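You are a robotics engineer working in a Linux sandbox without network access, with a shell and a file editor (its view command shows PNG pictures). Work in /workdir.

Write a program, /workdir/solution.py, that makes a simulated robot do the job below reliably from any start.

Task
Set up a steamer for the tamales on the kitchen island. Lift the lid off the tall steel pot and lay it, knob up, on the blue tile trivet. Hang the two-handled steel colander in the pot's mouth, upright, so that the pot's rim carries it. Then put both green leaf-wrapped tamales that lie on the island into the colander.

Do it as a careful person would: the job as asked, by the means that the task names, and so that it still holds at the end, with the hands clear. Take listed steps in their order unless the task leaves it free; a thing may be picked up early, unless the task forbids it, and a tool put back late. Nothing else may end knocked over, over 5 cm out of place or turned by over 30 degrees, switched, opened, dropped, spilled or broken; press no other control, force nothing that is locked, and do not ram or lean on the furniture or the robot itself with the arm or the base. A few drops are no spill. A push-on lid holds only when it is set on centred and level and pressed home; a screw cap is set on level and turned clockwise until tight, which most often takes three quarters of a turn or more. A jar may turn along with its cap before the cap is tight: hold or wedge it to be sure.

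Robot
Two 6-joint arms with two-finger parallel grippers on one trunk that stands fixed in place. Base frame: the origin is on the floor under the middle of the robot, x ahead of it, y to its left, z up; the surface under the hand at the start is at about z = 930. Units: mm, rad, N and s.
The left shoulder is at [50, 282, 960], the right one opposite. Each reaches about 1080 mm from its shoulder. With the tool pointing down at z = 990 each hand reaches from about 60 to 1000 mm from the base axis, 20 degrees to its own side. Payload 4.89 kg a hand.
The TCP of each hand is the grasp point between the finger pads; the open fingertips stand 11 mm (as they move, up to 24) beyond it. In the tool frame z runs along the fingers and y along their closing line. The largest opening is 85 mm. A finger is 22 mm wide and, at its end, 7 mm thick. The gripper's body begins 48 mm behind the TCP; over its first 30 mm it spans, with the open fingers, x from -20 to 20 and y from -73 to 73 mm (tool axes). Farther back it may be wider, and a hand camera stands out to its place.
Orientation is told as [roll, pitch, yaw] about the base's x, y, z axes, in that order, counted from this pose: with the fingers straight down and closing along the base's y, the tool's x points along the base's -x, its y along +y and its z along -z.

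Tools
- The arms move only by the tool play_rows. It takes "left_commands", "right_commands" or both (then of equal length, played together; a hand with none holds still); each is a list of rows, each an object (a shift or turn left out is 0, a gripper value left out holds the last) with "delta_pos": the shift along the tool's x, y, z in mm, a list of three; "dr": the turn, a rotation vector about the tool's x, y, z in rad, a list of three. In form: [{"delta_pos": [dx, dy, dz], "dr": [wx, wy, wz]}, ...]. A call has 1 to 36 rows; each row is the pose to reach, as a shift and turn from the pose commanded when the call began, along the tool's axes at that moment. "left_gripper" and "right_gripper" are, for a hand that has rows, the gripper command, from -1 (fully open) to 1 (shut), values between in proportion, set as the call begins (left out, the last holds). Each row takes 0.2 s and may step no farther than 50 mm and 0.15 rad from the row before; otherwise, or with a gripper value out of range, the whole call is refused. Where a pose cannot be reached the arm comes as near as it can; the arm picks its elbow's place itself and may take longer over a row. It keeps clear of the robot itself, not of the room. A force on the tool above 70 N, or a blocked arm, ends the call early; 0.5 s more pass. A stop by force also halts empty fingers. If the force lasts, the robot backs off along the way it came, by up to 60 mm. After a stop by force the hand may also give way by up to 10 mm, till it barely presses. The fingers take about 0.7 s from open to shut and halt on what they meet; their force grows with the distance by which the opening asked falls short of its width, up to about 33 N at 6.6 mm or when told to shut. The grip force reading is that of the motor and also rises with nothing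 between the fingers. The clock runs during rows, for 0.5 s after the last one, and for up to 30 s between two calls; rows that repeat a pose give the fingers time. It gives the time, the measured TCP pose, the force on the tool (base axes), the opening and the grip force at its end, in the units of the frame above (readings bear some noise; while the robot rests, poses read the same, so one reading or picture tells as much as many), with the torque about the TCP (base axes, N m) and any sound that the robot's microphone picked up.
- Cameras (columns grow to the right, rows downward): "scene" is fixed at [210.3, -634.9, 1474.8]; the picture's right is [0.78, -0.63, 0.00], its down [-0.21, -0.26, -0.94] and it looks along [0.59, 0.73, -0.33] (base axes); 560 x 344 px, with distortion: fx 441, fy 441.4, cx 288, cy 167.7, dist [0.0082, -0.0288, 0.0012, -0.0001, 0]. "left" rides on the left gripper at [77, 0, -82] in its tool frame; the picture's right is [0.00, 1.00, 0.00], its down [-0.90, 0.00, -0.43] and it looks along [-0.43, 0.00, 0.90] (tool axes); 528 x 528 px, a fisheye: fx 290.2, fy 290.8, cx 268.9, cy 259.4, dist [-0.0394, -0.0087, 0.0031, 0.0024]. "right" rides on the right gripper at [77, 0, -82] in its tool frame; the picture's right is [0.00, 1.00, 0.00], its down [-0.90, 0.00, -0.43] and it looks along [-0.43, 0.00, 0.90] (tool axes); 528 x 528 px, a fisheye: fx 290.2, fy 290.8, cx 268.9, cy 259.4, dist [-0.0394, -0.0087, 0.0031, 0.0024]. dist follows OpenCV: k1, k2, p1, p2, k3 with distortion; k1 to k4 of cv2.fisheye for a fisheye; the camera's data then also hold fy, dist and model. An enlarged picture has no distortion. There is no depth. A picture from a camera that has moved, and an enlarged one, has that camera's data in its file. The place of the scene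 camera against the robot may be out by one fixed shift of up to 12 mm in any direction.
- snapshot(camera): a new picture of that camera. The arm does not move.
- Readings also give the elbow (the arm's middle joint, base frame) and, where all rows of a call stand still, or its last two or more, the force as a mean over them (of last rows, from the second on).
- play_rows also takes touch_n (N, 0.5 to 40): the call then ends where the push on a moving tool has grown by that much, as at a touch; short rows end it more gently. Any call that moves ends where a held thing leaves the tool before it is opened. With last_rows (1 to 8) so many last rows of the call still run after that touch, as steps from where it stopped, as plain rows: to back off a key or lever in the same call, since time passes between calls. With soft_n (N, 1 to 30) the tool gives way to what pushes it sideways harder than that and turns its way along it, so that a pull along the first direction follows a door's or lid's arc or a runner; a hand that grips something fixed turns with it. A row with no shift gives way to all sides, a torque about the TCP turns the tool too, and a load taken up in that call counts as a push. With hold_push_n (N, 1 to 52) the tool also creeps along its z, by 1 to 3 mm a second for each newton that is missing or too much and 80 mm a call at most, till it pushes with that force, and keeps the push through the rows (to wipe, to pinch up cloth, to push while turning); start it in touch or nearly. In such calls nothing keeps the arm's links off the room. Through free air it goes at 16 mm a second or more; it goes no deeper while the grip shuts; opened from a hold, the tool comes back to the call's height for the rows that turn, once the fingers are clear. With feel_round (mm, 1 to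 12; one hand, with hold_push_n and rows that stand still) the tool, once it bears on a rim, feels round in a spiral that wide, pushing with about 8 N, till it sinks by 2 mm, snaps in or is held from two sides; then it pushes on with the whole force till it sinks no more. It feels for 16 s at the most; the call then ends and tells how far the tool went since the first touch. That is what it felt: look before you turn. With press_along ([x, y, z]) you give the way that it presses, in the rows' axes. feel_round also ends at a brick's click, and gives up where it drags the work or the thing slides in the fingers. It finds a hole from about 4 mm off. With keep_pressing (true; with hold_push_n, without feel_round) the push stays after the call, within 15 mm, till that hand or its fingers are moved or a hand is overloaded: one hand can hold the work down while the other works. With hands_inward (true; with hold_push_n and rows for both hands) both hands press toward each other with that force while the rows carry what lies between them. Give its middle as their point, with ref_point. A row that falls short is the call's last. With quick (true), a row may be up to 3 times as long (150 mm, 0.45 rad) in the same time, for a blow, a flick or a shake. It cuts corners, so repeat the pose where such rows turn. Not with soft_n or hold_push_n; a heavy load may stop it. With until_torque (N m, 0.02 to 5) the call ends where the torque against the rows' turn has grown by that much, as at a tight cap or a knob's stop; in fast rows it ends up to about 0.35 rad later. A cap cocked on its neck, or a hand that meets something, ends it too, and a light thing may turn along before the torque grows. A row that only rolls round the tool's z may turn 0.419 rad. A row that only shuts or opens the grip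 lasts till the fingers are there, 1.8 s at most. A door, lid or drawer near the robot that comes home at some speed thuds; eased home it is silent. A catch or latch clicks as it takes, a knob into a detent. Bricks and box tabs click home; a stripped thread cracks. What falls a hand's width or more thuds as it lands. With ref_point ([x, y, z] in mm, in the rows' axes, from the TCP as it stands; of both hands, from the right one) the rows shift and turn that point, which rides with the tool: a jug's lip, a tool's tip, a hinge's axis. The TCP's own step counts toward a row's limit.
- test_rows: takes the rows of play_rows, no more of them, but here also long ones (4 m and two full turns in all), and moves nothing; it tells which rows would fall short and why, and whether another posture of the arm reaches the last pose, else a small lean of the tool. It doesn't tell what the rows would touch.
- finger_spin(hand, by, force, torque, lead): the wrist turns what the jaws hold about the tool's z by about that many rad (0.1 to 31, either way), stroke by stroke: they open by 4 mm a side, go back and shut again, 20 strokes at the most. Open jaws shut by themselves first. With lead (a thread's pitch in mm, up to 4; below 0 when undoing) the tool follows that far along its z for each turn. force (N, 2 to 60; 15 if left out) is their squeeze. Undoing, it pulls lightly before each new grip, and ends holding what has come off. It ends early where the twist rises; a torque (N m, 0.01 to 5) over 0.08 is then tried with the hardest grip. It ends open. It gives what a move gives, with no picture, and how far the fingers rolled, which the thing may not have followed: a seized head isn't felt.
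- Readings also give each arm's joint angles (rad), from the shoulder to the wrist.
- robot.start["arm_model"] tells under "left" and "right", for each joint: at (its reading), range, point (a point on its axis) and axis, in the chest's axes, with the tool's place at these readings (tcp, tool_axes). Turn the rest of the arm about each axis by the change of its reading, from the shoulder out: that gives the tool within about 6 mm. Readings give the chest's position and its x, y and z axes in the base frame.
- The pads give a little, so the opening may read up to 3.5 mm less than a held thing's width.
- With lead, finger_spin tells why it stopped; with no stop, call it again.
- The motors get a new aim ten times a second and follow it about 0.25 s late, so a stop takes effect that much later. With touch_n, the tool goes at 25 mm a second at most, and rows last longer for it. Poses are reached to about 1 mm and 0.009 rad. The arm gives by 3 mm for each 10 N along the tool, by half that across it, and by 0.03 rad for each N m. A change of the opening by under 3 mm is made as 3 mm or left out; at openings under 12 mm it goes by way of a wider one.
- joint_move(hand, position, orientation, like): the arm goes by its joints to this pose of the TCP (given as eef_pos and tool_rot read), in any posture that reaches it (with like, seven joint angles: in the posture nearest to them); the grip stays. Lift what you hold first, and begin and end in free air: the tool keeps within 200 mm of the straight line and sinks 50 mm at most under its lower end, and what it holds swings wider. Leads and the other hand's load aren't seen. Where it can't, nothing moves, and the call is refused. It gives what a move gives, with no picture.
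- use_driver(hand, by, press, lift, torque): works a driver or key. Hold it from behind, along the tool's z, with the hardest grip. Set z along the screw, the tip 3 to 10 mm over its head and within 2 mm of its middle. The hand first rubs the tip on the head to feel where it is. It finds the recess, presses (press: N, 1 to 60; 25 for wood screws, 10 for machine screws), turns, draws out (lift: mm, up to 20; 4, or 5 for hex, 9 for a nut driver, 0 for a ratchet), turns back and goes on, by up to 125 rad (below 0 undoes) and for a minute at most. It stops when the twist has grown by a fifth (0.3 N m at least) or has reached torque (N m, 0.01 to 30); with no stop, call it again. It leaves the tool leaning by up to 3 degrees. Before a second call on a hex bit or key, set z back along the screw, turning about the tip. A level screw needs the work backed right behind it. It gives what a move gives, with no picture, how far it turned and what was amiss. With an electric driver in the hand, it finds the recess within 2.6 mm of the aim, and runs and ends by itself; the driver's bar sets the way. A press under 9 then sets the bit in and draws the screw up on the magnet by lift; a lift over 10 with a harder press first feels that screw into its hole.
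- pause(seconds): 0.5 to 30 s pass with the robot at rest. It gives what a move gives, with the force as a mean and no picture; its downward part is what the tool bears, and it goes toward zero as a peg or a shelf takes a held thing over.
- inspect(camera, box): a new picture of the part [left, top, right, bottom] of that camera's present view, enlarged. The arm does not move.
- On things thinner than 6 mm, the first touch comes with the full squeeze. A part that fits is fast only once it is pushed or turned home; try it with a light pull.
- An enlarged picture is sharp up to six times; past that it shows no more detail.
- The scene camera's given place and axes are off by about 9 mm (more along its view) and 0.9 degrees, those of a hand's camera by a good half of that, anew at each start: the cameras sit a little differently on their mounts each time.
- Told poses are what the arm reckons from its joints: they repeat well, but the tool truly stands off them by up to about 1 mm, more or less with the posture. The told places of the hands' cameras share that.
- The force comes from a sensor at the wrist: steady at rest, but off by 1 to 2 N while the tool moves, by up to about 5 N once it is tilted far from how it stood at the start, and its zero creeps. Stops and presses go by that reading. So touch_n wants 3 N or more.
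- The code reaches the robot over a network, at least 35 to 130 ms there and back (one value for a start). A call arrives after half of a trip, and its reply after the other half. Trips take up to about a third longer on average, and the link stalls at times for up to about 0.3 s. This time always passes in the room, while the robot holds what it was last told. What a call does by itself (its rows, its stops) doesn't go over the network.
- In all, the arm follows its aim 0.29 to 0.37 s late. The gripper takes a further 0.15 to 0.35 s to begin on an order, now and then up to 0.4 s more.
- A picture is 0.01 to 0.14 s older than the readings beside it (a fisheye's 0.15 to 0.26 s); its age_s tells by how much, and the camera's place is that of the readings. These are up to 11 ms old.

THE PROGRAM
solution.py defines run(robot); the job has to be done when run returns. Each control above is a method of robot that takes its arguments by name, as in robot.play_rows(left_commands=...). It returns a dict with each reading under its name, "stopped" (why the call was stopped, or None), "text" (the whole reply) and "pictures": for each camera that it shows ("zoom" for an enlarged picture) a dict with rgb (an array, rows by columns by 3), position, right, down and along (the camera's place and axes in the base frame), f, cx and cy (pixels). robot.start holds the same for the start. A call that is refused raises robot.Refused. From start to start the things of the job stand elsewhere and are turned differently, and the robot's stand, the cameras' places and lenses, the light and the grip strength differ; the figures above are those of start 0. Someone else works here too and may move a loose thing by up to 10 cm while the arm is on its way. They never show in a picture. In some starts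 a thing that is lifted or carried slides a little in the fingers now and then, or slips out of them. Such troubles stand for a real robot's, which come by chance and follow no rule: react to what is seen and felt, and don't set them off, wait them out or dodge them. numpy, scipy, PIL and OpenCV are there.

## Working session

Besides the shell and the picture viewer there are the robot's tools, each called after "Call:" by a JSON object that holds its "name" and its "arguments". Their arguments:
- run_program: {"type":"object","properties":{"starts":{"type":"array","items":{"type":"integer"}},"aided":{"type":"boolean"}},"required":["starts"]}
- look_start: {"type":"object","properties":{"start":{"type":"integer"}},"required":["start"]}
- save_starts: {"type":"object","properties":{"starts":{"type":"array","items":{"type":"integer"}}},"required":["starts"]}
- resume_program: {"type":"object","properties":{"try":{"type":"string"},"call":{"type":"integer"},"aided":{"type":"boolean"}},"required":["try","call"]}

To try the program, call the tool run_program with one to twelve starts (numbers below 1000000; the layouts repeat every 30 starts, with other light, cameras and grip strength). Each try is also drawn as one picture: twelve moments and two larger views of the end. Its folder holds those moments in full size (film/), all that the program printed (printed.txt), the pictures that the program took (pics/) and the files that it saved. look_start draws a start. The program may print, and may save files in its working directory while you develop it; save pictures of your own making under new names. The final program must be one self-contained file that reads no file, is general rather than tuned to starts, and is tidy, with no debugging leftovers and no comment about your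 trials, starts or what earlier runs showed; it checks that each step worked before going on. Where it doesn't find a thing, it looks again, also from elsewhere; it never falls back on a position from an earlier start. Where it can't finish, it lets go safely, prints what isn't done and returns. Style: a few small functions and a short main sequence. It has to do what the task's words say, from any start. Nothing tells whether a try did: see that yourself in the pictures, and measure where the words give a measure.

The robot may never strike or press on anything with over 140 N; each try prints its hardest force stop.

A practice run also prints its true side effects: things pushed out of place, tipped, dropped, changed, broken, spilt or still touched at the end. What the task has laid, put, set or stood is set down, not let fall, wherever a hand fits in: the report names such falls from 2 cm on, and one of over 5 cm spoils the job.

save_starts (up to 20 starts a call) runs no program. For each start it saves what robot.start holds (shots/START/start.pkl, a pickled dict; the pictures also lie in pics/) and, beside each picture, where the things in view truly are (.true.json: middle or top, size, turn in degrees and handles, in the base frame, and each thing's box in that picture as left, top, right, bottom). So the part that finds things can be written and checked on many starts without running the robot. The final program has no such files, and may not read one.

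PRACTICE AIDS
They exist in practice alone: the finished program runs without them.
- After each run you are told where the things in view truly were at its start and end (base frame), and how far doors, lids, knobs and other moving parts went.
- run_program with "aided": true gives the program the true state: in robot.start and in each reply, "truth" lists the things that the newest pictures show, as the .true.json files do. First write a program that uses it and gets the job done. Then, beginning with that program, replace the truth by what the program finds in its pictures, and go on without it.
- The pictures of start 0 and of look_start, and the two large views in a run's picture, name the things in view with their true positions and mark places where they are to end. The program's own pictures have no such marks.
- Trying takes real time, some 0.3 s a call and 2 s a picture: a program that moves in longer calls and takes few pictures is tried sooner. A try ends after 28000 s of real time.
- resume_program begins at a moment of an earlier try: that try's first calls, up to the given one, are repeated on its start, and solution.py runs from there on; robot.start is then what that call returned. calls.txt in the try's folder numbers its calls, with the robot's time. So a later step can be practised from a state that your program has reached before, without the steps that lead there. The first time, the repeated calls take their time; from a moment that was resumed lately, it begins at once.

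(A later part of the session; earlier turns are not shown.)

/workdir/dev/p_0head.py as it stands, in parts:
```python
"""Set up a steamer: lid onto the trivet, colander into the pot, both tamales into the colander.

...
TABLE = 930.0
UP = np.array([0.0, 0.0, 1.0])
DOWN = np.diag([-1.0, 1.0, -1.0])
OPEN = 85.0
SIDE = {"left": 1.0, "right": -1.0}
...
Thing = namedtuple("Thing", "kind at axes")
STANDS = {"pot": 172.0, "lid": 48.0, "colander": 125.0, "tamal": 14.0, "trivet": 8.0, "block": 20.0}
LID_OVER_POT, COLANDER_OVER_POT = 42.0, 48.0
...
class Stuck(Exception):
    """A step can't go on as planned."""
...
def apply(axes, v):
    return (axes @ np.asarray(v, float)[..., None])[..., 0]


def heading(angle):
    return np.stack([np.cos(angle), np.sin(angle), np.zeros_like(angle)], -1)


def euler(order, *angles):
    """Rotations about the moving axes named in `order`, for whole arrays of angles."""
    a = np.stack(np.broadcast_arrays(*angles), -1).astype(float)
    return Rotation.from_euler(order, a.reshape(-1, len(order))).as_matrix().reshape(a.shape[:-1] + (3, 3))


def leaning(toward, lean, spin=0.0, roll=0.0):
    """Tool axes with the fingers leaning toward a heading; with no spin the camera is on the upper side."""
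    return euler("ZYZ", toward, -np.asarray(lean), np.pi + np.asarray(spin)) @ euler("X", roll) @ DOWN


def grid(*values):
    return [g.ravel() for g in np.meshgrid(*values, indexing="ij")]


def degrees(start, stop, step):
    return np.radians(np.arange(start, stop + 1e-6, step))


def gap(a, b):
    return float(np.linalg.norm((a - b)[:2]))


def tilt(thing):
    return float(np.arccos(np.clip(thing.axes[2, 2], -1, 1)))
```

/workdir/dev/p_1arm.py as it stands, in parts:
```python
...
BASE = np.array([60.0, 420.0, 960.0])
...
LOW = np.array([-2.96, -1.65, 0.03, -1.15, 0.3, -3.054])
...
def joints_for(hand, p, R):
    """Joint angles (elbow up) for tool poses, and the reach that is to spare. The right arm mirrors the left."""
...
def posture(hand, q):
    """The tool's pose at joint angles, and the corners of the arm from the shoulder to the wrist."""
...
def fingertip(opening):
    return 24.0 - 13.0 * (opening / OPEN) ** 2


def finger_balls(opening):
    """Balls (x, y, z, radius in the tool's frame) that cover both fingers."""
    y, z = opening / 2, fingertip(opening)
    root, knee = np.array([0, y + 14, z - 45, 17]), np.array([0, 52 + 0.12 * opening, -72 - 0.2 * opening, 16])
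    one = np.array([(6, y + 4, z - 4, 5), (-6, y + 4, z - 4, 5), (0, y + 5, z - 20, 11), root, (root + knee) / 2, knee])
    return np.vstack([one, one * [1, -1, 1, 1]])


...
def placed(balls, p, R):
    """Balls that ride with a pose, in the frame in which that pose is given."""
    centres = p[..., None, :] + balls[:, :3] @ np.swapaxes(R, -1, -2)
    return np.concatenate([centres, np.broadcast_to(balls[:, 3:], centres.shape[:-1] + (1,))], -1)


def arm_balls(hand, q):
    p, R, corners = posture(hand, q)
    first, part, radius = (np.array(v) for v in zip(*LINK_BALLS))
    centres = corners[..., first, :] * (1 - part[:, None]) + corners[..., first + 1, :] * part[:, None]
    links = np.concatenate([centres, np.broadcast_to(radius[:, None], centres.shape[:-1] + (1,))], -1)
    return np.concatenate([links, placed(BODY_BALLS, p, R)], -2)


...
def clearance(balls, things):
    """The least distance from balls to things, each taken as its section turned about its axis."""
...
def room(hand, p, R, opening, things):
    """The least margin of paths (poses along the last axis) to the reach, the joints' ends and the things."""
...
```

```bash
cd /workdir; cat > dev/p_2plan.py <<'E'
# ---------------------------------------------------------------- grips, resting places and plans

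# Grips are tool poses in the thing's frame; places are poses of the thing and the shift to where it comes from.
Grips = namedtuple("Grips", "at axes cost")
Places = namedtuple("Places", "at axes entry cost")
Plan = namedtuple("Plan", "score hand take put place")
# Openings to go in with, to ask for and to let go with; the widths that a good grip reads; the first lift.
Handling = namedtuple("Handling", "enter squeeze release widths lift")
HANDLING = {"lid": Handling(75.0, 0.0, 62.0, (30, 42), 30.0),
            "colander": Handling(44.0, 0.0, 34.0, (2, 12), 30.0),
            "tamal": Handling(OPEN, 64.0, 80.0, (58, 72), 40.0)}


def hoop(radius, z, size, n=16):
    return np.c_[radius * heading(np.arange(n) * 2 * np.pi / n) + z * UP, np.full(n, size)]


LOAD = {"lid": hoop(102, -39, 9),
        "colander": np.vstack([hoop(140, -6, 10), hoop(88, -52, 14), hoop(52, -117, 8)]),
        "tamal": np.array([(x, y, 0, 14) for x in (-51, 0, 51) for y in (-21, 21)], float)}


def lid_grips():
    toward, lean = grid(degrees(0, 350, 10), degrees(30, 72, 6))
    axes = leaning(toward, lean)
    return Grips(1.5 * UP - 8 * axes[..., 2], axes, 5 * lean)


def colander_grips():
    """Across the wall, clear of the handles, so deep that the flange lies behind the pads."""
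    toward, spin, skew = grid(np.r_[degrees(40, 140, 10), degrees(220, 320, 10)], [-np.pi / 2, np.pi / 2],
                              degrees(0, 30, 10))
    axes = leaning(toward, np.radians(16), spin) @ euler("Y", -skew)
    return Grips(20 * axes[..., 2] - 113 * heading(toward) - UP, axes, 25 * skew)


def tamal_grips():
    """Across the middle, with the fingertips just off the table."""
    toward, lean, roll = grid([0, np.pi], degrees(-10, 60, 5), degrees(-5, 5, 5))
    axes = leaning(toward, lean, roll=roll)
    high = fingertip(64) * np.cos(lean) + 11 * np.abs(np.sin(lean)) + 42 * np.abs(np.sin(roll)) - 11
    back = np.minimum(high / np.cos(lean), 10)[:, None] * axes[..., 2] * [1, 1, 0]
    return Grips(high[:, None] * UP - back, axes, 80 * np.abs(roll) + 3 * np.abs(lean - 0.3))


GRIPS = {"lid": lid_grips(), "colander": colander_grips(), "tamal": tamal_grips()}


def level_places(at, yaws, entries):
    yaw, k = grid(yaws, np.arange(len(entries)))
    entry = np.array(entries, float)[k]
    return Places(np.tile(at, (len(yaw), 1)), euler("Z", yaw), entry, 0.1 * np.hypot(entry[:, 0], entry[:, 1]))


def on_trivet(trivet):
    return level_places(trivet.at + STANDS["lid"] * UP, degrees(0, 350, 10), [(0, 0, 50)])


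def in_pot(pot):
    entries = [(0, 0, 115), (0, 0, 100), (-18, 0, 100), (-32, 0, 100)]
    places = level_places(pot.at + COLANDER_OVER_POT * UP, degrees(0, 350, 10), entries)
    return places._replace(cost=places.cost + 0.2 * (115 - places.entry[:, 2]))


def in_colander(colander, inside):
    """On the bowl's floor or on the tamal that is there; a little higher where the arm can't get so deep."""
    yaw, slope, short, back = grid(degrees(0, 345, 15), degrees(-20, 20, 10), np.arange(0, 33, 8), [0, 18, 34])
    depth = 78 - 28 * inside
    axes = euler("ZY", yaw, slope)
    at = colander.at - depth * axes[..., 2] + short[:, None] * UP
    entry = (depth + 32 - short)[:, None] * UP - back[:, None] * [1, 0, 0]
    return Places(at, axes, entry, 0.8 * short + 12 * np.abs(slope) + 0.05 * back)


def tool_poses(at, axes, grip_at, grip_axes):
    return at + apply(axes, grip_at), axes @ grip_axes


def paths(p, R, shifts):
    """Poses shifted step by step, with the steps along the last axis."""
    p = np.stack([p + shift for shift in shifts], -2)
    return p, np.broadcast_to(R[..., None, :, :], p.shape + (3,)).copy()


def take_paths(thing, grips):
    """Stand-off, grip and first lift."""
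    p, R = tool_poses(thing.at, thing.axes, grips.at, grips.axes)
    return paths(p, R, [15 * UP - 55 * R[..., 2], 0, HANDLING[thing.kind].lift * UP - [10, 0, 0]])


def put_paths(places, grips):
    """The way in, the resting pose and the way out, for each grip and each place."""
    p, R = tool_poses(places.at, places.axes, grips.at[:, None], grips.axes[:, None])
    return paths(p, R, [places.entry, places.entry * 0.6, places.entry * 0.3, 0, 20 * UP - 70 * R[..., 2]])


def put_room(hand, kind, places, grips, things):
    p, R = put_paths(places, grips)
    margin = room(hand, p, R, HANDLING[kind].release, things)
    way_in = placed(LOAD[kind], *paths(places.at, places.axes, [places.entry, places.entry * 0.6]))
    return p, R, np.minimum(margin, clearance(way_in, things).min(-1) + 4)


def plan_move(hand, thing, places, things, held=None):
    """The best way for one hand to take a thing (or go on with the grip `held`) and set it on one of the places."""
    grips = held or GRIPS[thing.kind]
    take = take_paths(thing, grips)
    margin = np.full(1, 99.0) if held else room(hand, *take, HANDLING[thing.kind].enter, things)
    keep = np.argsort(grips.cost - np.minimum(margin, 12))[:60]
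    keep = keep[margin[keep] > 0]
    if not len(keep):
        return Plan(-np.inf, hand, None, None, None)
    grips, take = Grips(*(v[keep] for v in grips)), [v[keep] for v in take]
    p, R, free = put_room(hand, thing.kind, places, grips, things)
    margin = np.minimum(margin[keep, None], free)
    way = np.abs(joints_for(hand, p[:, :, 0], R[:, :, 0])[0] - joints_for(hand, *take)[0][:, None, -1]).max(-1)
    score = np.minimum(margin, 12) - grips.cost[:, None] - places.cost - way - 12 * np.maximum(way - 2, 0)
    score[margin <= 0] = -np.inf
    g, k = np.unravel_index(np.argmax(score), score.shape)
    return Plan(score[g, k], hand, list(zip(take[0][g], take[1][g])), list(zip(p[g, k], R[g, k])),
                Thing(thing.kind, places.at[k], places.axes[k]))


def best_plan(thing, places, things):
    return max((plan_move(hand, thing, places, things) for hand in SIDE), key=lambda plan: plan.score)


def route(hand, start, goal, riding, things, other_arm):
    """Poses along a path through the joints that arches over the things as far as it has to."""
    a, b = joints_for(hand, *start)[0], joints_for(hand, *goal)[0]
    rise, fall = grid(*[[0, 0.06, 0.13, 0.22, 0.33, 0.46]] * 2)
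    arch = np.array([0, -1, 0, -1, 0, 0])
    corners = [a + 0 * rise[:, None], a + rise[:, None] * arch, b + fall[:, None] * arch, b + 0 * fall[:, None]]
    q = np.concatenate([np.linspace(u, v, n, axis=1) for u, v, n in zip(corners, corners[1:], (8, 40, 8))], 1)
    p, R, _ = posture(hand, q)
    balls = np.concatenate([arm_balls(hand, q), placed(riding, p, R)], -2)
    free = np.minimum(clearance(balls, things), (balls[..., 2] - balls[..., 3]).min(-1) - TABLE)
    for ball in other_arm:
        free = np.minimum(free, (np.linalg.norm(balls[..., :3] - ball[:3], axis=-1) - balls[..., 3] - ball[3]).min(-1))
    cost = (np.maximum(55 - free, 0) ** 2).mean(-1) + 150 * (rise + fall)
    cost[(free.min(-1) < min(4, free[0, 0] - 2, free[0, -1] - 2)) | (q < LOW).any((1, 2))] = np.inf
    if not np.isfinite(cost.min()):
        raise Stuck(f"no free way for the {hand} arm")
    return list(zip(p[cost.argmin()], R[cost.argmin()]))


E
cat > dev/offline.py <<'E'
import json,os,pickle,time
def layout(s):
    th={}
    for c in ['scene','left','right']:
        for t in json.load(open(f'shots/{s}/pics/000_{c}.true.json'))['things']: th[(t['name'],tuple(t['centre']))]=t
    return from_truth(list(th.values()))
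def from_truth(L):
    W={};n=0
    for t in L:
        c=np.array(t['centre'],float); ax=euler('Z',np.radians(t.get('yaw',0)))
        k={'stock pot':('pot',86),'stock pot lid':('lid',21),'colander':('colander',62.5),'tile trivet':('trivet',4),'leaf-wrapped tamal':('tamal',0),'block of cheese':('block',0)}[t['name']]
        name=k[0]
        if name=='tamal': name+=str(n); n+=1
        W[name]=Thing(k[0],c+k[1]*UP,ax)
    return W
E
cat > /tmp/t.py <<'E'
exec(''.join(open('dev/'+f).read() for f in ['p_0head.py','p_1arm.py','p_2plan.py','offline.py']))
def desc(pl):
    if pl.take is None or not np.isfinite(pl.score): return 'NONE'
    R=pl.take[1][1]; R2=pl.put[3][1]
    return f"{pl.hand[0]} {pl.score:5.1f} ln{np.degrees(np.arccos(-R[2,2])):3.0f}/{np.degrees(np.arccos(-R2[2,2])):3.0f} z{pl.place.at[2]:.0f}"
for s in range(20):
    W=layout(s); t0=time.time(); out=[]
    oth=lambda n:[t for k,t in W.items() if k!=n]
    pl=best_plan(W['lid'],on_trivet(W['trivet']),oth('lid')); out.append(desc(pl)); W['lid']=Thing('lid',W['trivet'].at+48*UP,np.eye(3))
    pl=best_plan(W['colander'],in_pot(W['pot']),oth('colander')); out.append(desc(pl)); W['colander']=Thing('colander',W['pot'].at+48*UP,np.eye(3))
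    for i,n in enumerate(sorted(['tamal0','tamal1'],key=lambda n:W[n].at[0])):
        pl=best_plan(W[n],in_colander(W['colander'],i),oth(n)); out.append(desc(pl))
        a=np.arctan2(30-420,600-60); sp=Thing('tamal',np.array([600,30,944.]),euler('Z',a))
        out.append('['+desc(best_plan(sp,in_colander(W['colander'],i),oth(n)))+']')
        out.append('<'+desc(best_plan(W[n],level_places(sp.at,a+np.array([0,np.pi]),[(0,0,50)]),oth(n)))+'>')
        del W[n]
    print(s,' | '.join(out),f'{time.time()-t0:.1f}s',flush=True)
E
python3 /tmp/t.py
```

```text
0 l   9.0 ln 30/ 30 z986 | l   3.4 ln 16/ 16 z1150 | l   5.8 ln 15/ 35 z1077 | [l   5.6 ln 15/ 35 z1077] | <r  10.9 ln 15/ 15 z944> | r -24.6 ln 40/ 50 z1125 | [l   8.2 ln 30/ 30 z1100] | <r  10.6 ln 20/ 20 z944> 4.1s
1 l   8.5 ln 30/ 30 z986 | l   6.5 ln 16/ 16 z1150 | r  -5.8 ln 20/ 40 z1077 | [l   5.6 ln 15/ 35 z1077] | <r  11.4 ln 15/ 15 z944> | NONE | [l   9.0 ln 30/ 30 z1100] | <NONE> 3.7s
2 l   8.5 ln 30/ 30 z986 | r   6.6 ln 16/ 16 z1150 | r   6.4 ln 15/ 25 z1073 | [r   6.2 ln 15/ 25 z1073] | <r  11.3 ln 15/ 15 z944> | r   0.7 ln 20/ 30 z1101 | [l   9.0 ln 30/ 30 z1100] | <r  10.8 ln 20/ 20 z944> 5.6s
3 l   8.9 ln 30/ 30 z986 | l   6.6 ln 16/ 16 z1150 | l   9.0 ln 20/ 20 z1072 | [l   8.8 ln 20/ 20 z1072] | <r  10.8 ln 20/ 20 z944> | r   3.8 ln 25/ 35 z1101 | [l  10.1 ln 25/ 25 z1100] | <r  11.3 ln 15/ 15 z944> 6.1s
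4 l   8.9 ln 30/ 30 z986 | l   6.5 ln 16/ 16 z1150 | l   6.0 ln 15/ 35 z1077 | [l   5.7 ln 15/ 35 z1077] | <r  10.9 ln 15/ 15 z944> | NONE | [l   9.0 ln 30/ 30 z1100] | <r   9.4 ln 10/ 10 z944> 4.6s
5 l   9.0 ln 30/ 30 z986 | r   7.0 ln 16/ 16 z1150 | l  11.4 ln 20/ 20 z1072 | [r  -1.5 ln 30/ 20 z1073] | <l  10.3 ln 40/ 40 z944> | r  10.7 ln 20/ 20 z1100 | [r   8.2 ln 35/ 25 z1101] | <r   9.9 ln 40/ 40 z944> 12.2s
6 l   6.8 ln 54/ 54 z986 | r  -7.7 ln 34/ 34 z1150 | r  -2.4 ln 20/ 40 z1077 | [r  -3.0 ln 20/ 40 z1077] | <r  11.3 ln 15/ 15 z944> | r   0.3 ln 35/ 35 z1100 | [r   0.1 ln 20/ 40 z1103] | <r  10.2 ln 25/ 25 z944> 2.9s
7 l   9.0 ln 30/ 30 z986 | l   6.9 ln 16/ 16 z1150 | l  11.1 ln 20/ 20 z1072 | [l  10.9 ln 20/ 20 z1072] | <l  10.9 ln 15/ 15 z944> | r -10.2 ln 55/ 35 z1111 | [l  10.9 ln 20/ 20 z1100] | <r -31.9 ln 55/ 55 z944> 12.2s
8 l   5.1 ln 30/ 30 z986 | r   5.4 ln 16/ 16 z1150 | r   5.6 ln 15/ 35 z1077 | [l   5.5 ln 15/ 35 z1077] | <r  11.4 ln 15/ 15 z944> | NONE | [r   8.6 ln 30/ 30 z1100] | <NONE> 4.6s
9 l   7.8 ln 36/ 36 z986 | l   1.7 ln 16/ 16 z1150 | l   1.2 ln 15/ 35 z1077 | [l   4.7 ln 15/ 35 z1077] | <r  11.4 ln 15/ 15 z944> | l  -3.1 ln 50/ 30 z1103 | [l   7.4 ln 30/ 30 z1100] | <r  11.4 ln 15/ 15 z944> 3.6s
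10 l   8.4 ln 30/ 30 z986 | l   3.6 ln 16/ 16 z1150 | l   5.4 ln 15/ 35 z1077 | [l   5.5 ln 15/ 35 z1077] | <r  11.1 ln 15/ 15 z944> | NONE | [l   8.2 ln 30/ 30 z1100] | <NONE> 4.0s
11 r   9.0 ln 30/ 30 z986 | r   6.9 ln 16/ 16 z1150 | r  10.1 ln 20/ 20 z1072 | [r  10.9 ln 20/ 20 z1072] | <r  10.2 ln 15/ 15 z944> | r  11.1 ln 20/ 20 z1100 | [r  10.9 ln 20/ 20 z1100] | <r  10.9 ln 15/ 15 z944> 13.6s
12 l   6.9 ln 48/ 48 z986 | NONE | l -33.1 ln 25/ 45 z1101 | [l -25.0 ln 25/ 45 z1101] | <r  11.2 ln 15/ 15 z944> | NONE | [l -11.0 ln 25/ 45 z1111] | <r  11.4 ln 15/ 15 z944> 2.6s
13 l   9.0 ln 30/ 30 z986 | l   6.8 ln 16/ 16 z1150 | l  11.2 ln 20/ 20 z1072 | [l  10.8 ln 20/ 20 z1072] | <l  11.1 ln 20/ 20 z944> | l  11.4 ln 20/ 20 z1100 | [l  10.8 ln 20/ 20 z1100] | <r  10.8 ln 20/ 20 z944> 10.7s
14 l   8.6 ln 30/ 30 z986 | l   3.6 ln 16/ 16 z1150 | r  -4.1 ln 20/ 40 z1077 | [l   5.6 ln 15/ 35 z1077] | <r  11.5 ln 15/ 15 z944> | NONE | [l   8.2 ln 30/ 30 z1100] | <NONE> 4.3s
15 r  -2.8 ln 48/ 48 z986 | NONE | l -29.2 ln 30/ 40 z1097 | [l -22.4 ln 30/ 40 z1097] | <r  10.7 ln 20/ 20 z944> | r -10.4 ln 30/ 40 z1109 | [l  -3.4 ln 20/ 40 z1103] | <r  10.5 ln 25/ 25 z944> 3.6s
16 l   8.7 ln 30/ 30 z986 | l   6.7 ln 16/ 16 z1150 | l   9.9 ln 20/ 20 z1072 | [l   9.6 ln 20/ 20 z1072] | <l  11.5 ln 15/ 15 z944> | r   8.2 ln 30/ 30 z1100 | [l  10.2 ln 25/ 25 z1100] | <r  10.2 ln 15/ 15 z944> 8.0s
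17 l   8.5 ln 30/ 30 z986 | l   3.0 ln 16/ 16 z1150 | l   4.9 ln 15/ 35 z1077 | [l   5.5 ln 15/ 35 z1077] | <l  11.2 ln 15/ 15 z944> | l   9.1 ln 30/ 30 z1100 | [l   8.1 ln 30/ 30 z1100] | <r  11.4 ln 15/ 15 z944> 4.7s
18 l   8.3 ln 36/ 36 z986 | l   0.4 ln 16/ 16 z1150 | l  -1.4 ln 20/ 40 z1077 | [l  -1.1 ln 15/ 35 z1077] | <r  11.0 ln 15/ 15 z944> | r  -0.9 ln 35/ 35 z1100 | [l   6.8 ln 30/ 30 z1100] | <r   5.7 ln 15/ 15 z944> 3.9s
19 l   8.2 ln 36/ 36 z986 | l   0.3 ln 16/ 16 z1150 | l  -1.4 ln 20/ 40 z1077 | [l  -1.7 ln 20/ 40 z1077] | <r  11.0 ln 15/ 15 z944> | r -29.9 ln 55/ 45 z1125 | [l   4.8 ln 25/ 35 z1101] | <r  10.5 ln 15/ 15 z944> 3.4s
```

```bash
cd /workdir; cat > /tmp/t.py <<'E'
exec(''.join(open('dev/'+f).read() for f in ['p_0head.py','p_1arm.py','p_2plan.py','offline.py']))
# reach of the right arm for a tamal at heading 10 deg from the base, against its relative direction
for tol in [(0,0),(4,4),(6,8),(10,10)]:
    row=[]
    for phi in range(-90,91,10):
        tw,err,roll,lean=grid([0,np.pi],np.radians([-tol[1],-tol[1]/2,0,tol[1]/2,tol[1]]),np.radians([-tol[0],0,tol[0]]),degrees(-10,66,4))
        R=euler('ZX',tw+err+np.radians(phi+10),roll)@leaning(0,lean)
        best=0
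        for D in range(1090,850,-5):
            p=np.array([60,-420,951.])+D*heading(np.radians(10))-7*R[...,2]*[1,1,0]
            P,RR=paths(p,R,[15*UP-55*R[...,2],0,30*UP-[10,0,0]])
            if (room('right',P,RR,85,[])>2).any(): best=D;break
        row.append(best)
    print(tol,row)
print(list(range(-90,91,10)))
for s in range(20):
    W=layout(s)
    for n in ('tamal0','tamal1'):
        v=W[n].at-[60,-420,0]; D=np.hypot(*v[:2])
        if D>880: print(s,int(D),int((np.degrees(np.arctan2(W[n].axes[1,0],W[n].axes[0,0])-np.arctan2(v[1],v[0]))+90)%180-90),end=' | ')
E
python3 /tmp/t.py
```

```text
(0, 0) [860, 915, 960, 985, 1010, 1030, 1050, 1065, 920, 1030, 1075, 1070, 1060, 1045, 1025, 1000, 960, 895, 860]
(4, 4) [895, 945, 975, 1000, 1025, 1045, 1060, 1070, 1075, 1080, 1080, 1075, 1070, 1055, 1040, 1020, 990, 935, 895]
(6, 8) [920, 965, 990, 1015, 1035, 1055, 1070, 1075, 1075, 1080, 1080, 1080, 1070, 1065, 1050, 1030, 1005, 965, 920]
(10, 10) [945, 975, 1000, 1025, 1045, 1060, 1075, 1080, 1080, 1080, 1080, 1080, 1075, 1070, 1055, 1040, 1015, 985, 945]
[-90, -80, -70, -60, -50, -40, -30, -20, -10, 0, 10, 20, 30, 40, 50, 60, 70, 80, 90]
0 928 41 | 1 983 -8 | 4 890 -9 | 6 959 35 | 7 1032 19 | 8 997 -37 | 10 971 -8 | 14 990 -71 | 15 934 50 | 16 903 12 | 19 901 33 | 
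```

```bash
cd /workdir; python3 - <<'E'
s=open('dev/p_2plan.py').read()
a=s.index('# Grips are'); b=s.index('def route(')
new='''# Grips are tool poses in a thing's frame. Ways are a thing's poses from the way in to where it rests.
Grips = namedtuple("Grips", "at axes cost")
Ways = namedtuple("Ways", "at axes cost")
Plan = namedtuple("Plan", "score hand take put goal")
# Openings to go in with, to ask for and to let go with; the widths that a good grip reads; the first lift.
Handling = namedtuple("Handling", "enter squeeze release widths lift")
HANDLING = {"lid": Handling(75.0, 0.0, 62.0, (30, 42), 30.0),
            "colander": Handling(44.0, 0.0, 34.0, (2, 12), 30.0),
            "tamal": Handling(OPEN, 64.0, 80.0, (58, 72), 30.0)}


def hoop(radius, z, size, n=16):
    return np.c_[radius * heading(np.arange(n) * 2 * np.pi / n) + z * UP, np.full(n, size)]


LOAD = {"lid": hoop(102, -39, 9),
        "colander": np.vstack([hoop(140, -6, 10), hoop(88, -52, 14), hoop(52, -117, 8)]),
        "tamal": np.array([(x, y, 0, 14) for x in (-51, 0, 51) for y in (-21, 21)], float)}


def lid_grips():
    toward, lean = grid(degrees(0, 350, 10), degrees(30, 72, 6))
    axes = leaning(toward, lean)
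    return Grips(1.5 * UP - 8 * axes[..., 2], axes, 5 * lean)


def colander_grips():
    """Across the wall, clear of the handles, so deep that the flange lies behind the pads."""
    toward, spin, skew = grid(np.r_[degrees(40, 140, 10), degrees(220, 320, 10)], [-np.pi / 2, np.pi / 2],
                              degrees(0, 20, 10))
    axes = leaning(toward, np.radians(16), spin) @ euler("Y", -skew)
    return Grips(20 * axes[..., 2] - 113 * heading(toward) - UP, axes, 25 * skew)


def tamal_grips():
    """Across the middle, with the fingertips just off the table; a little askew where the arm needs that."""
    end, lean, skew, roll = grid([0, np.pi], degrees(-10, 62, 6), degrees(-8, 8, 4), degrees(-4, 4, 4))
    axes = euler("ZX", end + skew, roll) @ leaning(0, lean)
    high = fingertip(64) * np.cos(lean) + 11 * np.abs(np.sin(lean)) + 42 * np.abs(np.sin(roll)) - 11
    back = np.minimum(high / np.cos(lean), 10)[:, None] * axes[..., 2] * [1, 1, 0]
    return Grips(high[:, None] * UP - back, axes, 70 * np.abs(roll) + 50 * np.abs(skew) + 3 * np.abs(lean - 0.3))


GRIPS = {"lid": lid_grips(), "colander": colander_grips(), "tamal": tamal_grips()}
WAY_IN = np.array([1.0, 0.65, 0.3, 0.0])


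def ways_to(at, axes, entry, cost, tip=0.0):
    """Straight ways from `at + entry` to `at`; `tip` is a rotation vector that the thing loses on the way."""
    tips = WAY_IN[:, None] * (tip + np.zeros_like(entry))[:, None]
    tipped = Rotation.from_rotvec(tips.reshape(-1, 3)).as_matrix().reshape(tips.shape + (3,))
    return Ways(np.reshape(at, (-1, 1, 3)) + WAY_IN[:, None] * entry[:, None], tipped @ axes[:, None], cost)


def onto(at, yaws):
    return ways_to(at, euler("Z", yaws), np.tile(50 * UP, (len(yaws), 1)), np.zeros(len(yaws)))


def onto_trivet(trivet):
    return onto(trivet.at + STANDS["lid"] * UP, degrees(0, 350, 10))


def into_pot(pot):
    """Straight down; or, where the pot is far, from nearer by and foot first."""
    yaw, back, cant = grid(degrees(0, 350, 10), [0, 25, 50], degrees(0, 4, 4))
    entry = (110 - 0.1 * back)[:, None] * UP - back[:, None] * [1, 0, 0]
    return ways_to(pot.at + COLANDER_OVER_POT * UP, euler("YZ", -cant, yaw), entry, 0.08 * back + 90 * cant,
                   np.radians(0.3 * back)[:, None] * [0, -1, 0])


def into_colander(colander, inside):
    """Onto the bowl's floor or the tamal that lies there; a little short of that where the arm can't get so deep."""
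    yaw, slope, bank, short, back = grid(degrees(-75, 75, 15), degrees(-20, 10, 10), degrees(-15, 15, 15),
                                         np.arange(0, 33, 8), [0, 30])
    depth = 78 - 28 * inside
    axes = euler("ZYX", yaw, slope, bank)
    at = colander.at - depth * axes[..., 2] + short[:, None] * UP
    entry = (depth + 36 - short)[:, None] * UP - back[:, None] * heading(yaw)
    return ways_to(at, axes, entry, 0.8 * short + 15 * np.abs(slope) + 20 * np.abs(bank) + 0.05 * back)


def paths(p, R, shifts):
    """Poses shifted step by step, with the steps along the last axis."""
    p = np.stack([p + shift for shift in shifts], -2)
    return p, np.broadcast_to(R[..., None, :, :], p.shape + (3,)).copy()


def take_paths(thing, grips):
    """The tool's stand-off, grip and first lift."""
    p, R = thing.at + apply(thing.axes, grips.at), thing.axes @ grips.axes
    return paths(p, R, [15 * UP - 55 * R[..., 2], 0, HANDLING[thing.kind].lift * UP - [10, 0, 0]])


def put_paths(ways, grips):
    """The tool's poses for each grip along each way, and last the pose that it draws back to."""
    p, R = ways.at + apply(ways.axes, grips.at[:, None, None]), ways.axes @ grips.axes[:, None, None]
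    out = p[..., -1:, :] - 65 * R[..., -1:, :, 2] - [8, 0, 0]
    return np.concatenate([p, out], -2), np.concatenate([R, R[..., -1:, :, :]], -3)


def plan_move(hand, thing, ways, things, held=None):
    """The best plan for one hand to take a thing, or go on with the grip `held`, and set it down by one of the ways."""
    grips, handling = held or GRIPS[thing.kind], HANDLING[thing.kind]
    take = take_paths(thing, grips)
    margin = np.full(1, 99.0) if held else room(hand, *take, handling.enter, things)
    if thing.kind == "tamal":
        flipped = grips.axes[:, 1, 1] > 0
        grips = grips._replace(at=np.where(flipped[:, None], [-1, -1, 1], 1) * grips.at,
                               axes=np.where(flipped[:, None, None], [[-1], [-1], [1]], 1) * grips.axes)
    keep = np.argsort(grips.cost - np.minimum(margin, 12))[:30]
    keep = keep[margin[keep] > 0]
    grips, take = Grips(*(v[keep] for v in grips)), [v[keep] for v in take]
    p, R = put_paths(ways, grips)
    margin = np.minimum(margin[keep, None], room(hand, p, R, handling.release, things))
    margin = np.minimum(margin, clearance(placed(LOAD[thing.kind], ways.at[:, :2], ways.axes[:, :2]), things).min(-1))
    if not (margin > 0).any():
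        return Plan(-np.inf, hand, None, None, None)
    swing = np.abs(joints_for(hand, p[:, :, 0], R[:, :, 0])[0] - joints_for(hand, *take)[0][:, None, -1]).max(-1)
    score = np.minimum(margin, 12) - grips.cost[:, None] - ways.cost - swing
    if thing.kind != "tamal":
        score -= 12 * np.maximum(swing - 2, 0)
    g, k = np.unravel_index(np.argmax(np.where(margin > 0, score, -np.inf)), score.shape)
    return Plan(score[g, k], hand, list(zip(take[0][g], take[1][g])), list(zip(p[g, k], R[g, k])),
                Thing(thing.kind, ways.at[k, -1], ways.axes[k, -1]))


def best_plan(thing, ways, things):
    return max((plan_move(hand, thing, ways, things) for hand in SIDE), key=lambda plan: plan.score)


'''
open('dev/p_2plan.py','w').write(s[:a]+new+s[b:])
E
cat > dev/plantest.py <<'E'
exec(''.join(open('dev/'+f).read() for f in ['p_0head.py','p_1arm.py','p_2plan.py','offline.py']))
import sys
def desc(pl):
    if pl.take is None or not np.isfinite(pl.score): return 'NONE'
    R=pl.take[1][1]; R2=pl.put[3][1]
    return f"{pl.hand[0]} {pl.score:5.1f} ln{np.degrees(np.arccos(-R[2,2])):3.0f}/{np.degrees(np.arccos(-R2[2,2])):3.0f} z{pl.goal.at[2]:.0f}"
for s in map(int,sys.argv[1:]):
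    W=layout(s); t0=time.time(); out=[]
    oth=lambda n:[t for k,t in W.items() if k!=n]
    pl=best_plan(W['lid'],onto_trivet(W['trivet']),oth('lid')); out.append(desc(pl)); W['lid']=Thing('lid',W['trivet'].at+48*UP,np.eye(3))
    pl=best_plan(W['colander'],into_pot(W['pot']),oth('colander')); out.append(desc(pl)); W['colander']=Thing('colander',W['pot'].at+48*UP,np.eye(3))
    for i,n in enumerate(sorted(['tamal0','tamal1'],key=lambda n:W[n].at[0])):
        pl=best_plan(W[n],into_colander(W['colander'],i),oth(n)); out.append(desc(pl))
        a=np.arctan2(30-420,600-60); sp=Thing('tamal',np.array([600,30,944.]),euler('Z',a))
        out.append('['+desc(best_plan(sp,into_colander(W['colander'],i),oth(n)))+']')
        out.append('<'+desc(best_plan(W[n],onto(sp.at,a+np.array([0,np.pi])),oth(n)))+'>')
        del W[n]
    print(s,' | '.join(out),f'{time.time()-t0:.1f}s',flush=True)
E
python3 dev/plantest.py 1 6 7 8 10 12 14 15 19
```

```text
1 l   8.5 ln 30/ 30 z986 | l   6.3 ln 16/ 16 z1150 | r  -6.4 ln 20/ 40 z1077 | [l   4.0 ln 14/ 34 z1077] | <r  11.4 ln 20/ 20 z944> | r  -6.7 ln 26/ 36 z1101 | [l   8.6 ln 26/ 26 z1100] | <r   0.4 ln 26/ 26 z944> 6.4s
6 l   6.8 ln 54/ 54 z986 | r   5.1 ln 16/ 16 z1150 | r  -6.4 ln 20/ 40 z1077 | [r  -7.0 ln 20/ 40 z1077] | <r  11.3 ln 20/ 20 z944> | r  -1.4 ln 26/ 36 z1101 | [r  -0.8 ln 20/ 40 z1103] | <r  10.1 ln 26/ 26 z944> 3.3s
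7 l   9.0 ln 30/ 30 z986 | l   6.9 ln 16/ 16 z1150 | l  11.1 ln 20/ 20 z1072 | [l  10.9 ln 20/ 20 z1072] | <l  10.9 ln 14/ 14 z944> | r -18.1 ln 44/ 33 z1102 | [l  10.9 ln 20/ 20 z1100] | <r   1.8 ln 56/ 56 z944> 11.6s
8 r   2.9 ln 36/ 36 z986 | r   6.5 ln 16/ 16 z1150 | r   4.0 ln 14/ 34 z1077 | [r   4.1 ln 14/ 34 z1077] | <r  11.3 ln 20/ 20 z944> | r -11.8 ln 26/ 26 z1100 | [l   8.6 ln 26/ 26 z1100] | <r -11.2 ln 26/ 26 z944> 4.4s
10 l   8.4 ln 30/ 30 z986 | l   5.0 ln 16/ 16 z1150 | l   4.5 ln 14/ 34 z1077 | [l   3.9 ln 14/ 34 z1077] | <r  11.1 ln 20/ 20 z944> | r -13.2 ln 20/ 40 z1103 | [l   8.6 ln 26/ 26 z1100] | <r  -0.5 ln 26/ 26 z944> 4.9s
12 l   6.9 ln 48/ 48 z986 | l  -5.3 ln 16/ 20 z1150 | l -31.9 ln 26/ 46 z1101 | [l -28.0 ln 26/ 46 z1101] | <r  11.2 ln 20/ 20 z944> | l -13.8 ln 32/ 42 z1109 | [l -11.6 ln 32/ 42 z1109] | <r  11.4 ln 20/ 20 z944> 1.9s
14 l   8.6 ln 30/ 30 z986 | l   5.2 ln 16/ 16 z1150 | l  -2.3 ln 14/ 34 z1077 | [l   3.9 ln 14/ 34 z1077] | <r  11.5 ln 20/ 20 z944> | NONE | [l   8.6 ln 26/ 26 z1100] | <NONE> 4.1s
15 r  -3.8 ln 48/ 48 z986 | l  -2.2 ln 16/ 16 z1150 | r -29.5 ln 26/ 46 z1101 | [l -27.8 ln 26/ 46 z1101] | <r  10.7 ln 20/ 20 z944> | r -10.8 ln 32/ 42 z1109 | [l  -7.1 ln 20/ 43 z1105] | <r  10.4 ln 26/ 26 z944> 3.2s
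19 l   8.2 ln 36/ 36 z986 | l   4.8 ln 16/ 16 z1150 | l  -2.2 ln 20/ 40 z1077 | [l  -3.2 ln 20/ 40 z1077] | <r  11.0 ln 14/ 14 z944> | r -28.6 ln 38/ 50 z1126 | [l   4.2 ln 32/ 32 z1100] | <r  10.5 ln 14/ 14 z944> 3.2s
```

```bash
cd /workdir; python3 - <<'E'
s=open('dev/p_2plan.py').read()
a=s.index('    if thing.kind == "tamal":\n        flipped'); b=s.index('    keep = np.argsort')
s=s[:a]+s[b:]
s=s.replace('''    score = np.minimum(margin, 12) - grips.cost[:, None] - ways.cost - swing
    if thing.kind != "tamal":
        score -= 12 * np.maximum(swing - 2, 0)
''','''    score = np.minimum(margin, 12) - grips.cost[:, None] - ways.cost - swing - 8 * np.maximum(swing - 2, 0)
''')
s=s.replace('''    end, lean, skew, roll = grid([0, np.pi], degrees(-10, 62, 6), degrees(-8, 8, 4), degrees(-4, 4, 4))
    axes = euler("ZX", end + skew, roll) @ leaning(0, lean)''','''    lean, skew, roll = grid(degrees(-10, 62, 6), degrees(-8, 8, 4), degrees(-4, 4, 4))
    axes = euler("ZX", skew, roll) @ leaning(0, lean)''')
s=s.replace('''    return max((plan_move(hand, thing, ways, things) for hand in SIDE), key=lambda plan: plan.score)
''','''    ends = [thing, thing._replace(axes=thing.axes * [-1, -1, 1])] if thing.kind == "tamal" else [thing]
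    return max((plan_move(hand, end, ways, things) for hand in SIDE for end in ends), key=lambda plan: plan.score)
''')
s=s.replace('Plan = namedtuple("Plan", "score hand take put goal")','Plan = namedtuple("Plan", "score hand thing take put goal")')
s=s.replace('Plan(-np.inf, hand, None, None, None)','Plan(-np.inf, hand, thing, None, None, None)').replace('Plan(score[g, k], hand, list','Plan(score[g, k], hand, thing, list')
open('dev/p_2plan.py','w').write(s)
E
cat > dev/p_3move.py <<'E'
# ---------------------------------------------------------------- moving the arms

def turn_between(a, b):
    return Rotation.from_matrix(b @ a.T).as_rotvec()


def pace(poses, mm):
    """Evenly spaced poses along a path, at most `mm` apart (and turning in proportion)."""
    turns = [turn_between(a[1], b[1]) for a, b in zip(poses, poses[1:])]
    steps = [max(np.linalg.norm(b[0] - a[0]) / mm, np.linalg.norm(turn) / min(0.13, mm / 250), 1e-6)
             for a, b, turn in zip(poses, poses[1:], turns)]
    marks = np.r_[0, np.cumsum(steps)]
    paced = []
    for s in np.interp(np.linspace(0, marks[-1], int(marks[-1]) + 2)[1:], marks, np.arange(len(marks))):
        k = min(int(s), len(turns) - 1)
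        paced.append((poses[k][0] + (s - k) * (poses[k + 1][0] - poses[k][0]),
                      Rotation.from_rotvec((s - k) * turns[k]).as_matrix() @ poses[k][1]))
    return paced


class Arm:
    """One arm, with its latest readings and what it holds."""

    def __init__(self, robot, hand):
        self.robot, self.hand, self.readings = robot, hand, robot.start
        self.load = None

    def read(self, name):
        return self.readings[f"{self.hand}_{name}"]

    def pose(self):
        return np.array(self.read("eef_pos"), float), Rotation.from_euler("xyz", self.read("tool_rot")).as_matrix() @ DOWN

    def balls(self):
        arm = arm_balls(self.hand, joints_for(self.hand, *self.pose())[0])
        return np.vstack([arm, placed(finger_balls(self.read("width")), *self.pose())])

    def play(self, poses, opening=None, **options):
        """Play the poses as rows; returns why that was stopped, or None."""
        if opening is not None:
            options[f"{self.hand}_gripper"] = 1 - 2 * opening / OPEN
        for first in range(0, len(poses), 36):
            p, R = self.pose()
            rows = [{"delta_pos": ((at - p) @ R).tolist(), "dr": (turn_between(R, axes) @ R).tolist()}
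                    for at, axes in poses[first:first + 36]]
            self.readings = self.robot.play_rows(**{f"{self.hand}_commands": rows}, **options)
            if self.readings["stopped"]:
                return self.readings["stopped"]
        return None

    def follow(self, poses, mm=40.0, opening=None, **options):
        return self.play(pace([self.pose()] + list(poses), mm), opening, **options)

    def go(self, poses, mm=40.0, opening=None, **options):
        """Follow a path that has to be free."""
        stopped = self.follow(poses, mm, opening, **options)
        if stopped or np.linalg.norm(self.pose()[0] - poses[-1][0]) > 10:
            raise Stuck(f"the {self.hand} arm did not get there: {stopped or 'it fell short'}")

    def grip(self, opening):
        """Set the fingers and wait till they stand still."""
        self.play([self.pose()] * 4, opening)
        for _ in range(5):
            before = self.read("width")
            self.play([self.pose()])
            if abs(self.read("width") - before) < 0.5:
                break

    def holds(self, kind):
        least, most = HANDLING[kind].widths
        return least <= self.read("width") <= most and self.read("finger_force") > 1.5


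E
cat > dev/p_5job.py <<'E'
# ---------------------------------------------------------------- the steps

def lookout(hand):
    return np.array([500.0, 400.0 * SIDE[hand], 1380.0]), leaning(-0.6 * SIDE[hand], 0.78)


class Job:
    """The arms and what is known of the things on the island."""

    def __init__(self, robot):
        self.robot = robot
        self.arms = {hand: Arm(robot, hand) for hand in SIDE}
        self.things = {}
        self.inside = 0

    def others(self, name=None):
        return [thing for key, thing in self.things.items() if key != name]

    def travel(self, arm, goal, opening=None, name=None):
        """Bring a hand, and the thing `name` in it, through free air to a pose."""
        riding = finger_balls(max(arm.read("width"), opening or 0))
        if name:
            riding = np.vstack([riding, placed(LOAD[arm.load.kind], arm.load.at, arm.load.axes)])
        other = next(a for a in self.arms.values() if a is not arm)
        arm.go(route(arm.hand, arm.pose(), goal, riding, self.others(name), other.balls()), 28 if name else 45, opening)

    def park(self, arm):
        if np.linalg.norm(arm.pose()[0] - lookout(arm.hand)[0]) > 10:
            self.travel(arm, lookout(arm.hand), OPEN)


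def in_hand(arm, thing):
    """A thing's pose in the tool's frame."""
    p, R = arm.pose()
    return Thing(thing.kind, (thing.at - p) @ R, R.T @ thing.axes)


def as_held(arm):
    """The held thing's pose in the base frame."""
    p, R = arm.pose()
    return Thing(arm.load.kind, p + R @ arm.load.at, R @ arm.load.axes)


def take(job, name, plan):
    """Go to a thing, look at it from close by, grip it and lift it."""
    arm, kind = job.arms[plan.hand], plan.thing.kind
    job.travel(arm, plan.take[0], HANDLING[kind].enter)
    seen = look_closely(job, arm, plan.thing)
    turn = turn_between(plan.thing.axes, seen.axes)[2] if kind == "tamal" else 0.0
    if gap(seen.at, plan.thing.at) > 20 or abs(turn) > 0.2:
        raise Stuck(f"the {kind} is not where it was")
    job.things[name] = seen
    spin = euler("Z", turn)
    off, grip, lifted = ((seen.at + spin @ (p - plan.thing.at), spin @ R) for p, R in plan.take)
    arm.go([off, (grip[0] + 0.35 * (off[0] - grip[0]), grip[1])], 15)
    arm.go([grip], 5, touch_n=6)
    arm.grip(HANDLING[kind].squeeze)
    if not arm.holds(kind):
        raise Stuck(f"the grip on the {kind} reads {arm.read('width')} mm")
    arm.load = in_hand(arm, Thing(kind, seen.at, spin @ plan.thing.axes))
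    arm.go([lifted], 8)


def put(job, name, plan, find_ways):
    """Carry the held thing to its place, check on both from there, and set it down."""
    arm, kind = job.arms[plan.hand], plan.thing.kind
    for _ in range(4):
        job.travel(arm, plan.put[0], name=name)
        look_at_load(job, arm)
        if not arm.holds(kind):
            raise Stuck(f"the {kind} has slipped out")
        grip = Grips(-(arm.load.at @ arm.load.axes)[None], arm.load.axes.T[None], np.zeros(1))
        plan = plan_move(arm.hand, as_held(arm), find_ways(), job.others(name), grip)
        if plan.put is None:
            raise Stuck(f"no way to set the {kind} down")
        if np.linalg.norm(plan.put[0][0] - arm.pose()[0]) > 35 or np.linalg.norm(turn_between(arm.pose()[1], plan.put[0][1])) > 0.35:
            continue
        *way, (p, R), out = plan.put
        arm.go(way[:1], 15)
        arm.follow(way[1:] + [(p - 3 * UP, R)], 5, touch_n=5)
        if arm.pose()[0][2] < p[2] + 15:
            job.things[name] = as_held(arm)
            arm.grip(HANDLING[kind].release)
            arm.load = None
            arm.go([out], 12)
            return
        arm.go(way[:1], 10)
    raise Stuck(f"the {kind} does not go down")


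def move(job, name, plan, find_ways):
    arm = job.arms[plan.hand]
    try:
        take(job, name, plan)
        put(job, name, plan, find_ways)
    except Stuck as trouble:
        print(trouble)
        let_go(job, arm)
    job.park(arm)


def let_go(job, arm):
    if arm.load and arm.holds(arm.load.kind):
        p, R = arm.pose()
        arm.follow([(p - (as_held(arm).at[2] - TABLE - STANDS[arm.load.kind]) * UP, R)], 5, touch_n=5)
    arm.grip(HANDLING[arm.load.kind].release if arm.load else OPEN)
    arm.load = None
    p, R = arm.pose()
    arm.follow([(p - 60 * R[..., 2], R)], 12)


def free_spot(job, name):
    """A bare place on the island that both arms reach well."""
    x, y = grid(np.arange(540, 720, 20.0), np.arange(-160, 240, 20.0))
    spots = np.c_[x, y, np.full(len(x), TABLE + STANDS[job.things[name].kind])]
    free = clearance(np.c_[spots[:, :2], np.full(len(x), TABLE + 20), np.zeros(len(x))][:, None], job.others(name))
    return spots[np.argmax(np.minimum(free, 170) - 0.1 * np.hypot(x - 600, y))]


def bring(job, name, find_ways):
    """Move a thing to its goal, or to a spot on the island from which an arm gets it there better."""
    thing, others = job.things[name], job.others(name)
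    plan = best_plan(thing, find_ways(), others)
    if plan.score < 0:
        spot = free_spot(job, name)
        toward = {hand: np.arctan2(*(spot - BASE * [1, SIDE[hand], 1])[1::-1]) - 0.2 * SIDE[hand] for hand in SIDE}
        onward = max((plan_move(hand, Thing(thing.kind, spot, euler("Z", toward[hand])), find_ways(), others)
                      for hand in SIDE), key=lambda p: p.score)
        if onward.score > plan.score + 8:
            ways = onto(spot, toward[onward.hand] + degrees(0, 350, 10))
            ways = ways._replace(cost=30 * np.abs(np.sin(degrees(0, 350, 10))))
            relay = best_plan(thing, ways, others)
            if relay.put is not None:
                plan, find_ways = relay, lambda: ways
    print('PLAN', name, plan.hand, plan.score, plan.goal and plan.goal.at)
    if plan.put is None:
        raise Stuck(f"no arm can bring the {thing.kind} there")
    move(job, name, plan, find_ways)


def lid_is_laid(things):
    return np.linalg.norm(things["lid"].at - things["trivet"].at - STANDS["lid"] * UP) < 20 and tilt(things["lid"]) < 0.15


def colander_hangs(things):
    return np.linalg.norm(things["colander"].at - things["pot"].at - COLANDER_OVER_POT * UP) < 20 and tilt(things["colander"]) < 0.14


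def run(robot):
    job = Job(robot)
    things = job.things
    first_look(job)
    for _ in range(16):
        survey(job)
        loose = sorted((name for name in things if things[name].kind == "tamal"), key=lambda n: things[n].at[0])
        if not lid_is_laid(things):
            bring(job, "lid", lambda: onto_trivet(things["trivet"]))
        elif not colander_hangs(things):
            bring(job, "colander", lambda: into_pot(things["pot"]))
        elif loose:
            bring(job, loose[0], lambda: into_colander(things["colander"], 2 - len(loose)))
        else:
            print("done")
            return
E
cat > dev/aided.py <<'E'
# ---- aided perception
def truth_things(job):
    L=job.robot.snapshot(camera='scene')['truth'] if False else job.robot.last_truth
    W={};n=0
    for t in L:
        c=np.array(t['centre'],float); ax=euler('Z',np.radians(t.get('yaw',0)))
        k={'stock pot':('pot',86),'stock pot lid':('lid',21),'colander':('colander',62.5),'tile trivet':('trivet',4),'leaf-wrapped tamal':('tamal',0),'block of cheese':('block',0)}.get(t['name'])
        if not k: continue
        name=k[0]
        if name=='tamal':
            if c[2]>1030: continue
            name+=str(n); n+=1
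        W[name]=Thing(k[0],c+k[1]*UP,ax)
    return W
def first_look(job):
    job.things.update(truth_things(job))
    for h,arm in job.arms.items():
        for pose in [(np.array([520.,260*SIDE[h],1270]),leaning(0,0,SIDE[h]*np.pi/2))]:
            job.travel(arm,pose); job.robot.tag='cal'; job.robot.snapshot(camera=h)
        job.park(arm)
def survey(job):
    job.robot.tag='survey'
    for h in SIDE: job.robot.snapshot(camera=h)
    for k in [k for k in job.things if k.startswith('tamal')]: del job.things[k]
    job.things.update(truth_things(job))
def look_closely(job,arm,thing):
    job.robot.tag='close '+thing.kind
    job.robot.snapshot(camera=arm.hand)
    t=min((t for t in truth_things(job).values() if t.kind==thing.kind),key=lambda t:gap(t.at,thing.at))
    if t.axes[:,0]@thing.axes[:,0]<0 and t.kind=='tamal': t=t._replace(axes=t.axes*[-1,-1,1])
    return t
def look_at_load(job,arm):
    job.robot.tag='load '+arm.load.kind
    job.robot.snapshot(camera='left' if arm.hand=='right' else 'right')
    job.robot.snapshot(camera=arm.hand)
    W=truth_things(job)
    for k in ('pot','trivet','colander'):
        if k in W and k!=arm.load.kind: job.things[k]=W[k]
E
cat > dev/shim.py <<'E'


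# ---- development shim
import pickle as _pk, time as _tm
class _Spy:
    def __init__(s,robot):
        s.r=robot; s.start=robot.start; s.Refused=robot.Refused; s.last_truth=robot.start.get('truth',[]); s.tag='start'; s.log=[]; s.n=0; s.known={}; s.held=None; s.note(robot.start,'start',{})
    def note(s,r,name,kw):
        T=r.get('truth')
        if T is not None:
            s.last_truth=T
            cnt={}
            for t in T:
                c=np.array(t['centre']); old=s.known.setdefault(t['name'],[])
                if not old or (t['name'].endswith('tamal') and len(old)<2 and np.linalg.norm(old[0][0]-c)>60): old.append([c,t.get('tilt',0)]); continue
                o=min(old,key=lambda o:np.linalg.norm(o[0]-c))
                if np.linalg.norm(o[0]-c)>4 or abs(o[1]-t.get('tilt',0))>2:
                    near=min(np.linalg.norm(np.array(s.now[h+'_eef_pos'] if h+'_eef_pos' not in r else r[h+'_eef_pos'])-c) for h in SIDE)
                    print(f"    [{s.n}] {t['name'][-9:]} {o[0].astype(int)}->{c.astype(int)} tilt {t.get('tilt')} near {near:.0f}"); o[0]=c; o[1]=t.get('tilt',0)
        if 'clock' in r: s.now=r
        if r.get('stopped'): print(f'    [{s.n}] stop',r['stopped'][:90])
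        if 'sound' in r['text'] or 'heard' in r['text']: print(f'    [{s.n}]',[l for l in r['text'].split('\n') if 'sound' in l or 'heard' in l])
        for cam,p in r['pictures'].items():
            q={k:v for k,v in p.items() if k!='rgb'}; q['png']=cv2.imencode('.png',p['rgb'])[1]
            s.log.append(dict(n=s.n,tag=s.tag,cam=cam,pic=q,truth=T,now={k:v for k,v in s.now.items() if k not in('pictures','truth','text','arm_model')}))
    def __getattr__(s,name):
        def call(**kw):
            s.n+=1
            r=getattr(s.r,name)(**kw); s.note(r,name,kw); return r
        return call
_run=run
def run(robot):
    spy=_Spy(robot); t0=_tm.process_time()
    try: _run(spy)
    finally:
        _pk.dump(spy.log,open('log.pkl','wb')); print('cpu',round(_tm.process_time()-t0))
E
cat > build.sh <<'E'
#!/bin/bash
cd /workdir/dev
case $1 in
 aided) cat p_0head.py p_1arm.py p_2plan.py p_3move.py p_5job.py aided.py shim.py;;
 dev) cat p_0head.py p_1arm.py p_2plan.py p_3move.py p_4see.py p_5job.py shim.py;;
 final) cat p_0head.py p_1arm.py p_2plan.py p_3move.py p_4see.py p_5job.py;;
esac > ../solution.py
python3 -m py_compile ../solution.py
E
chmod +x build.sh; ./build.sh aided
```

```text
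(no output)
```

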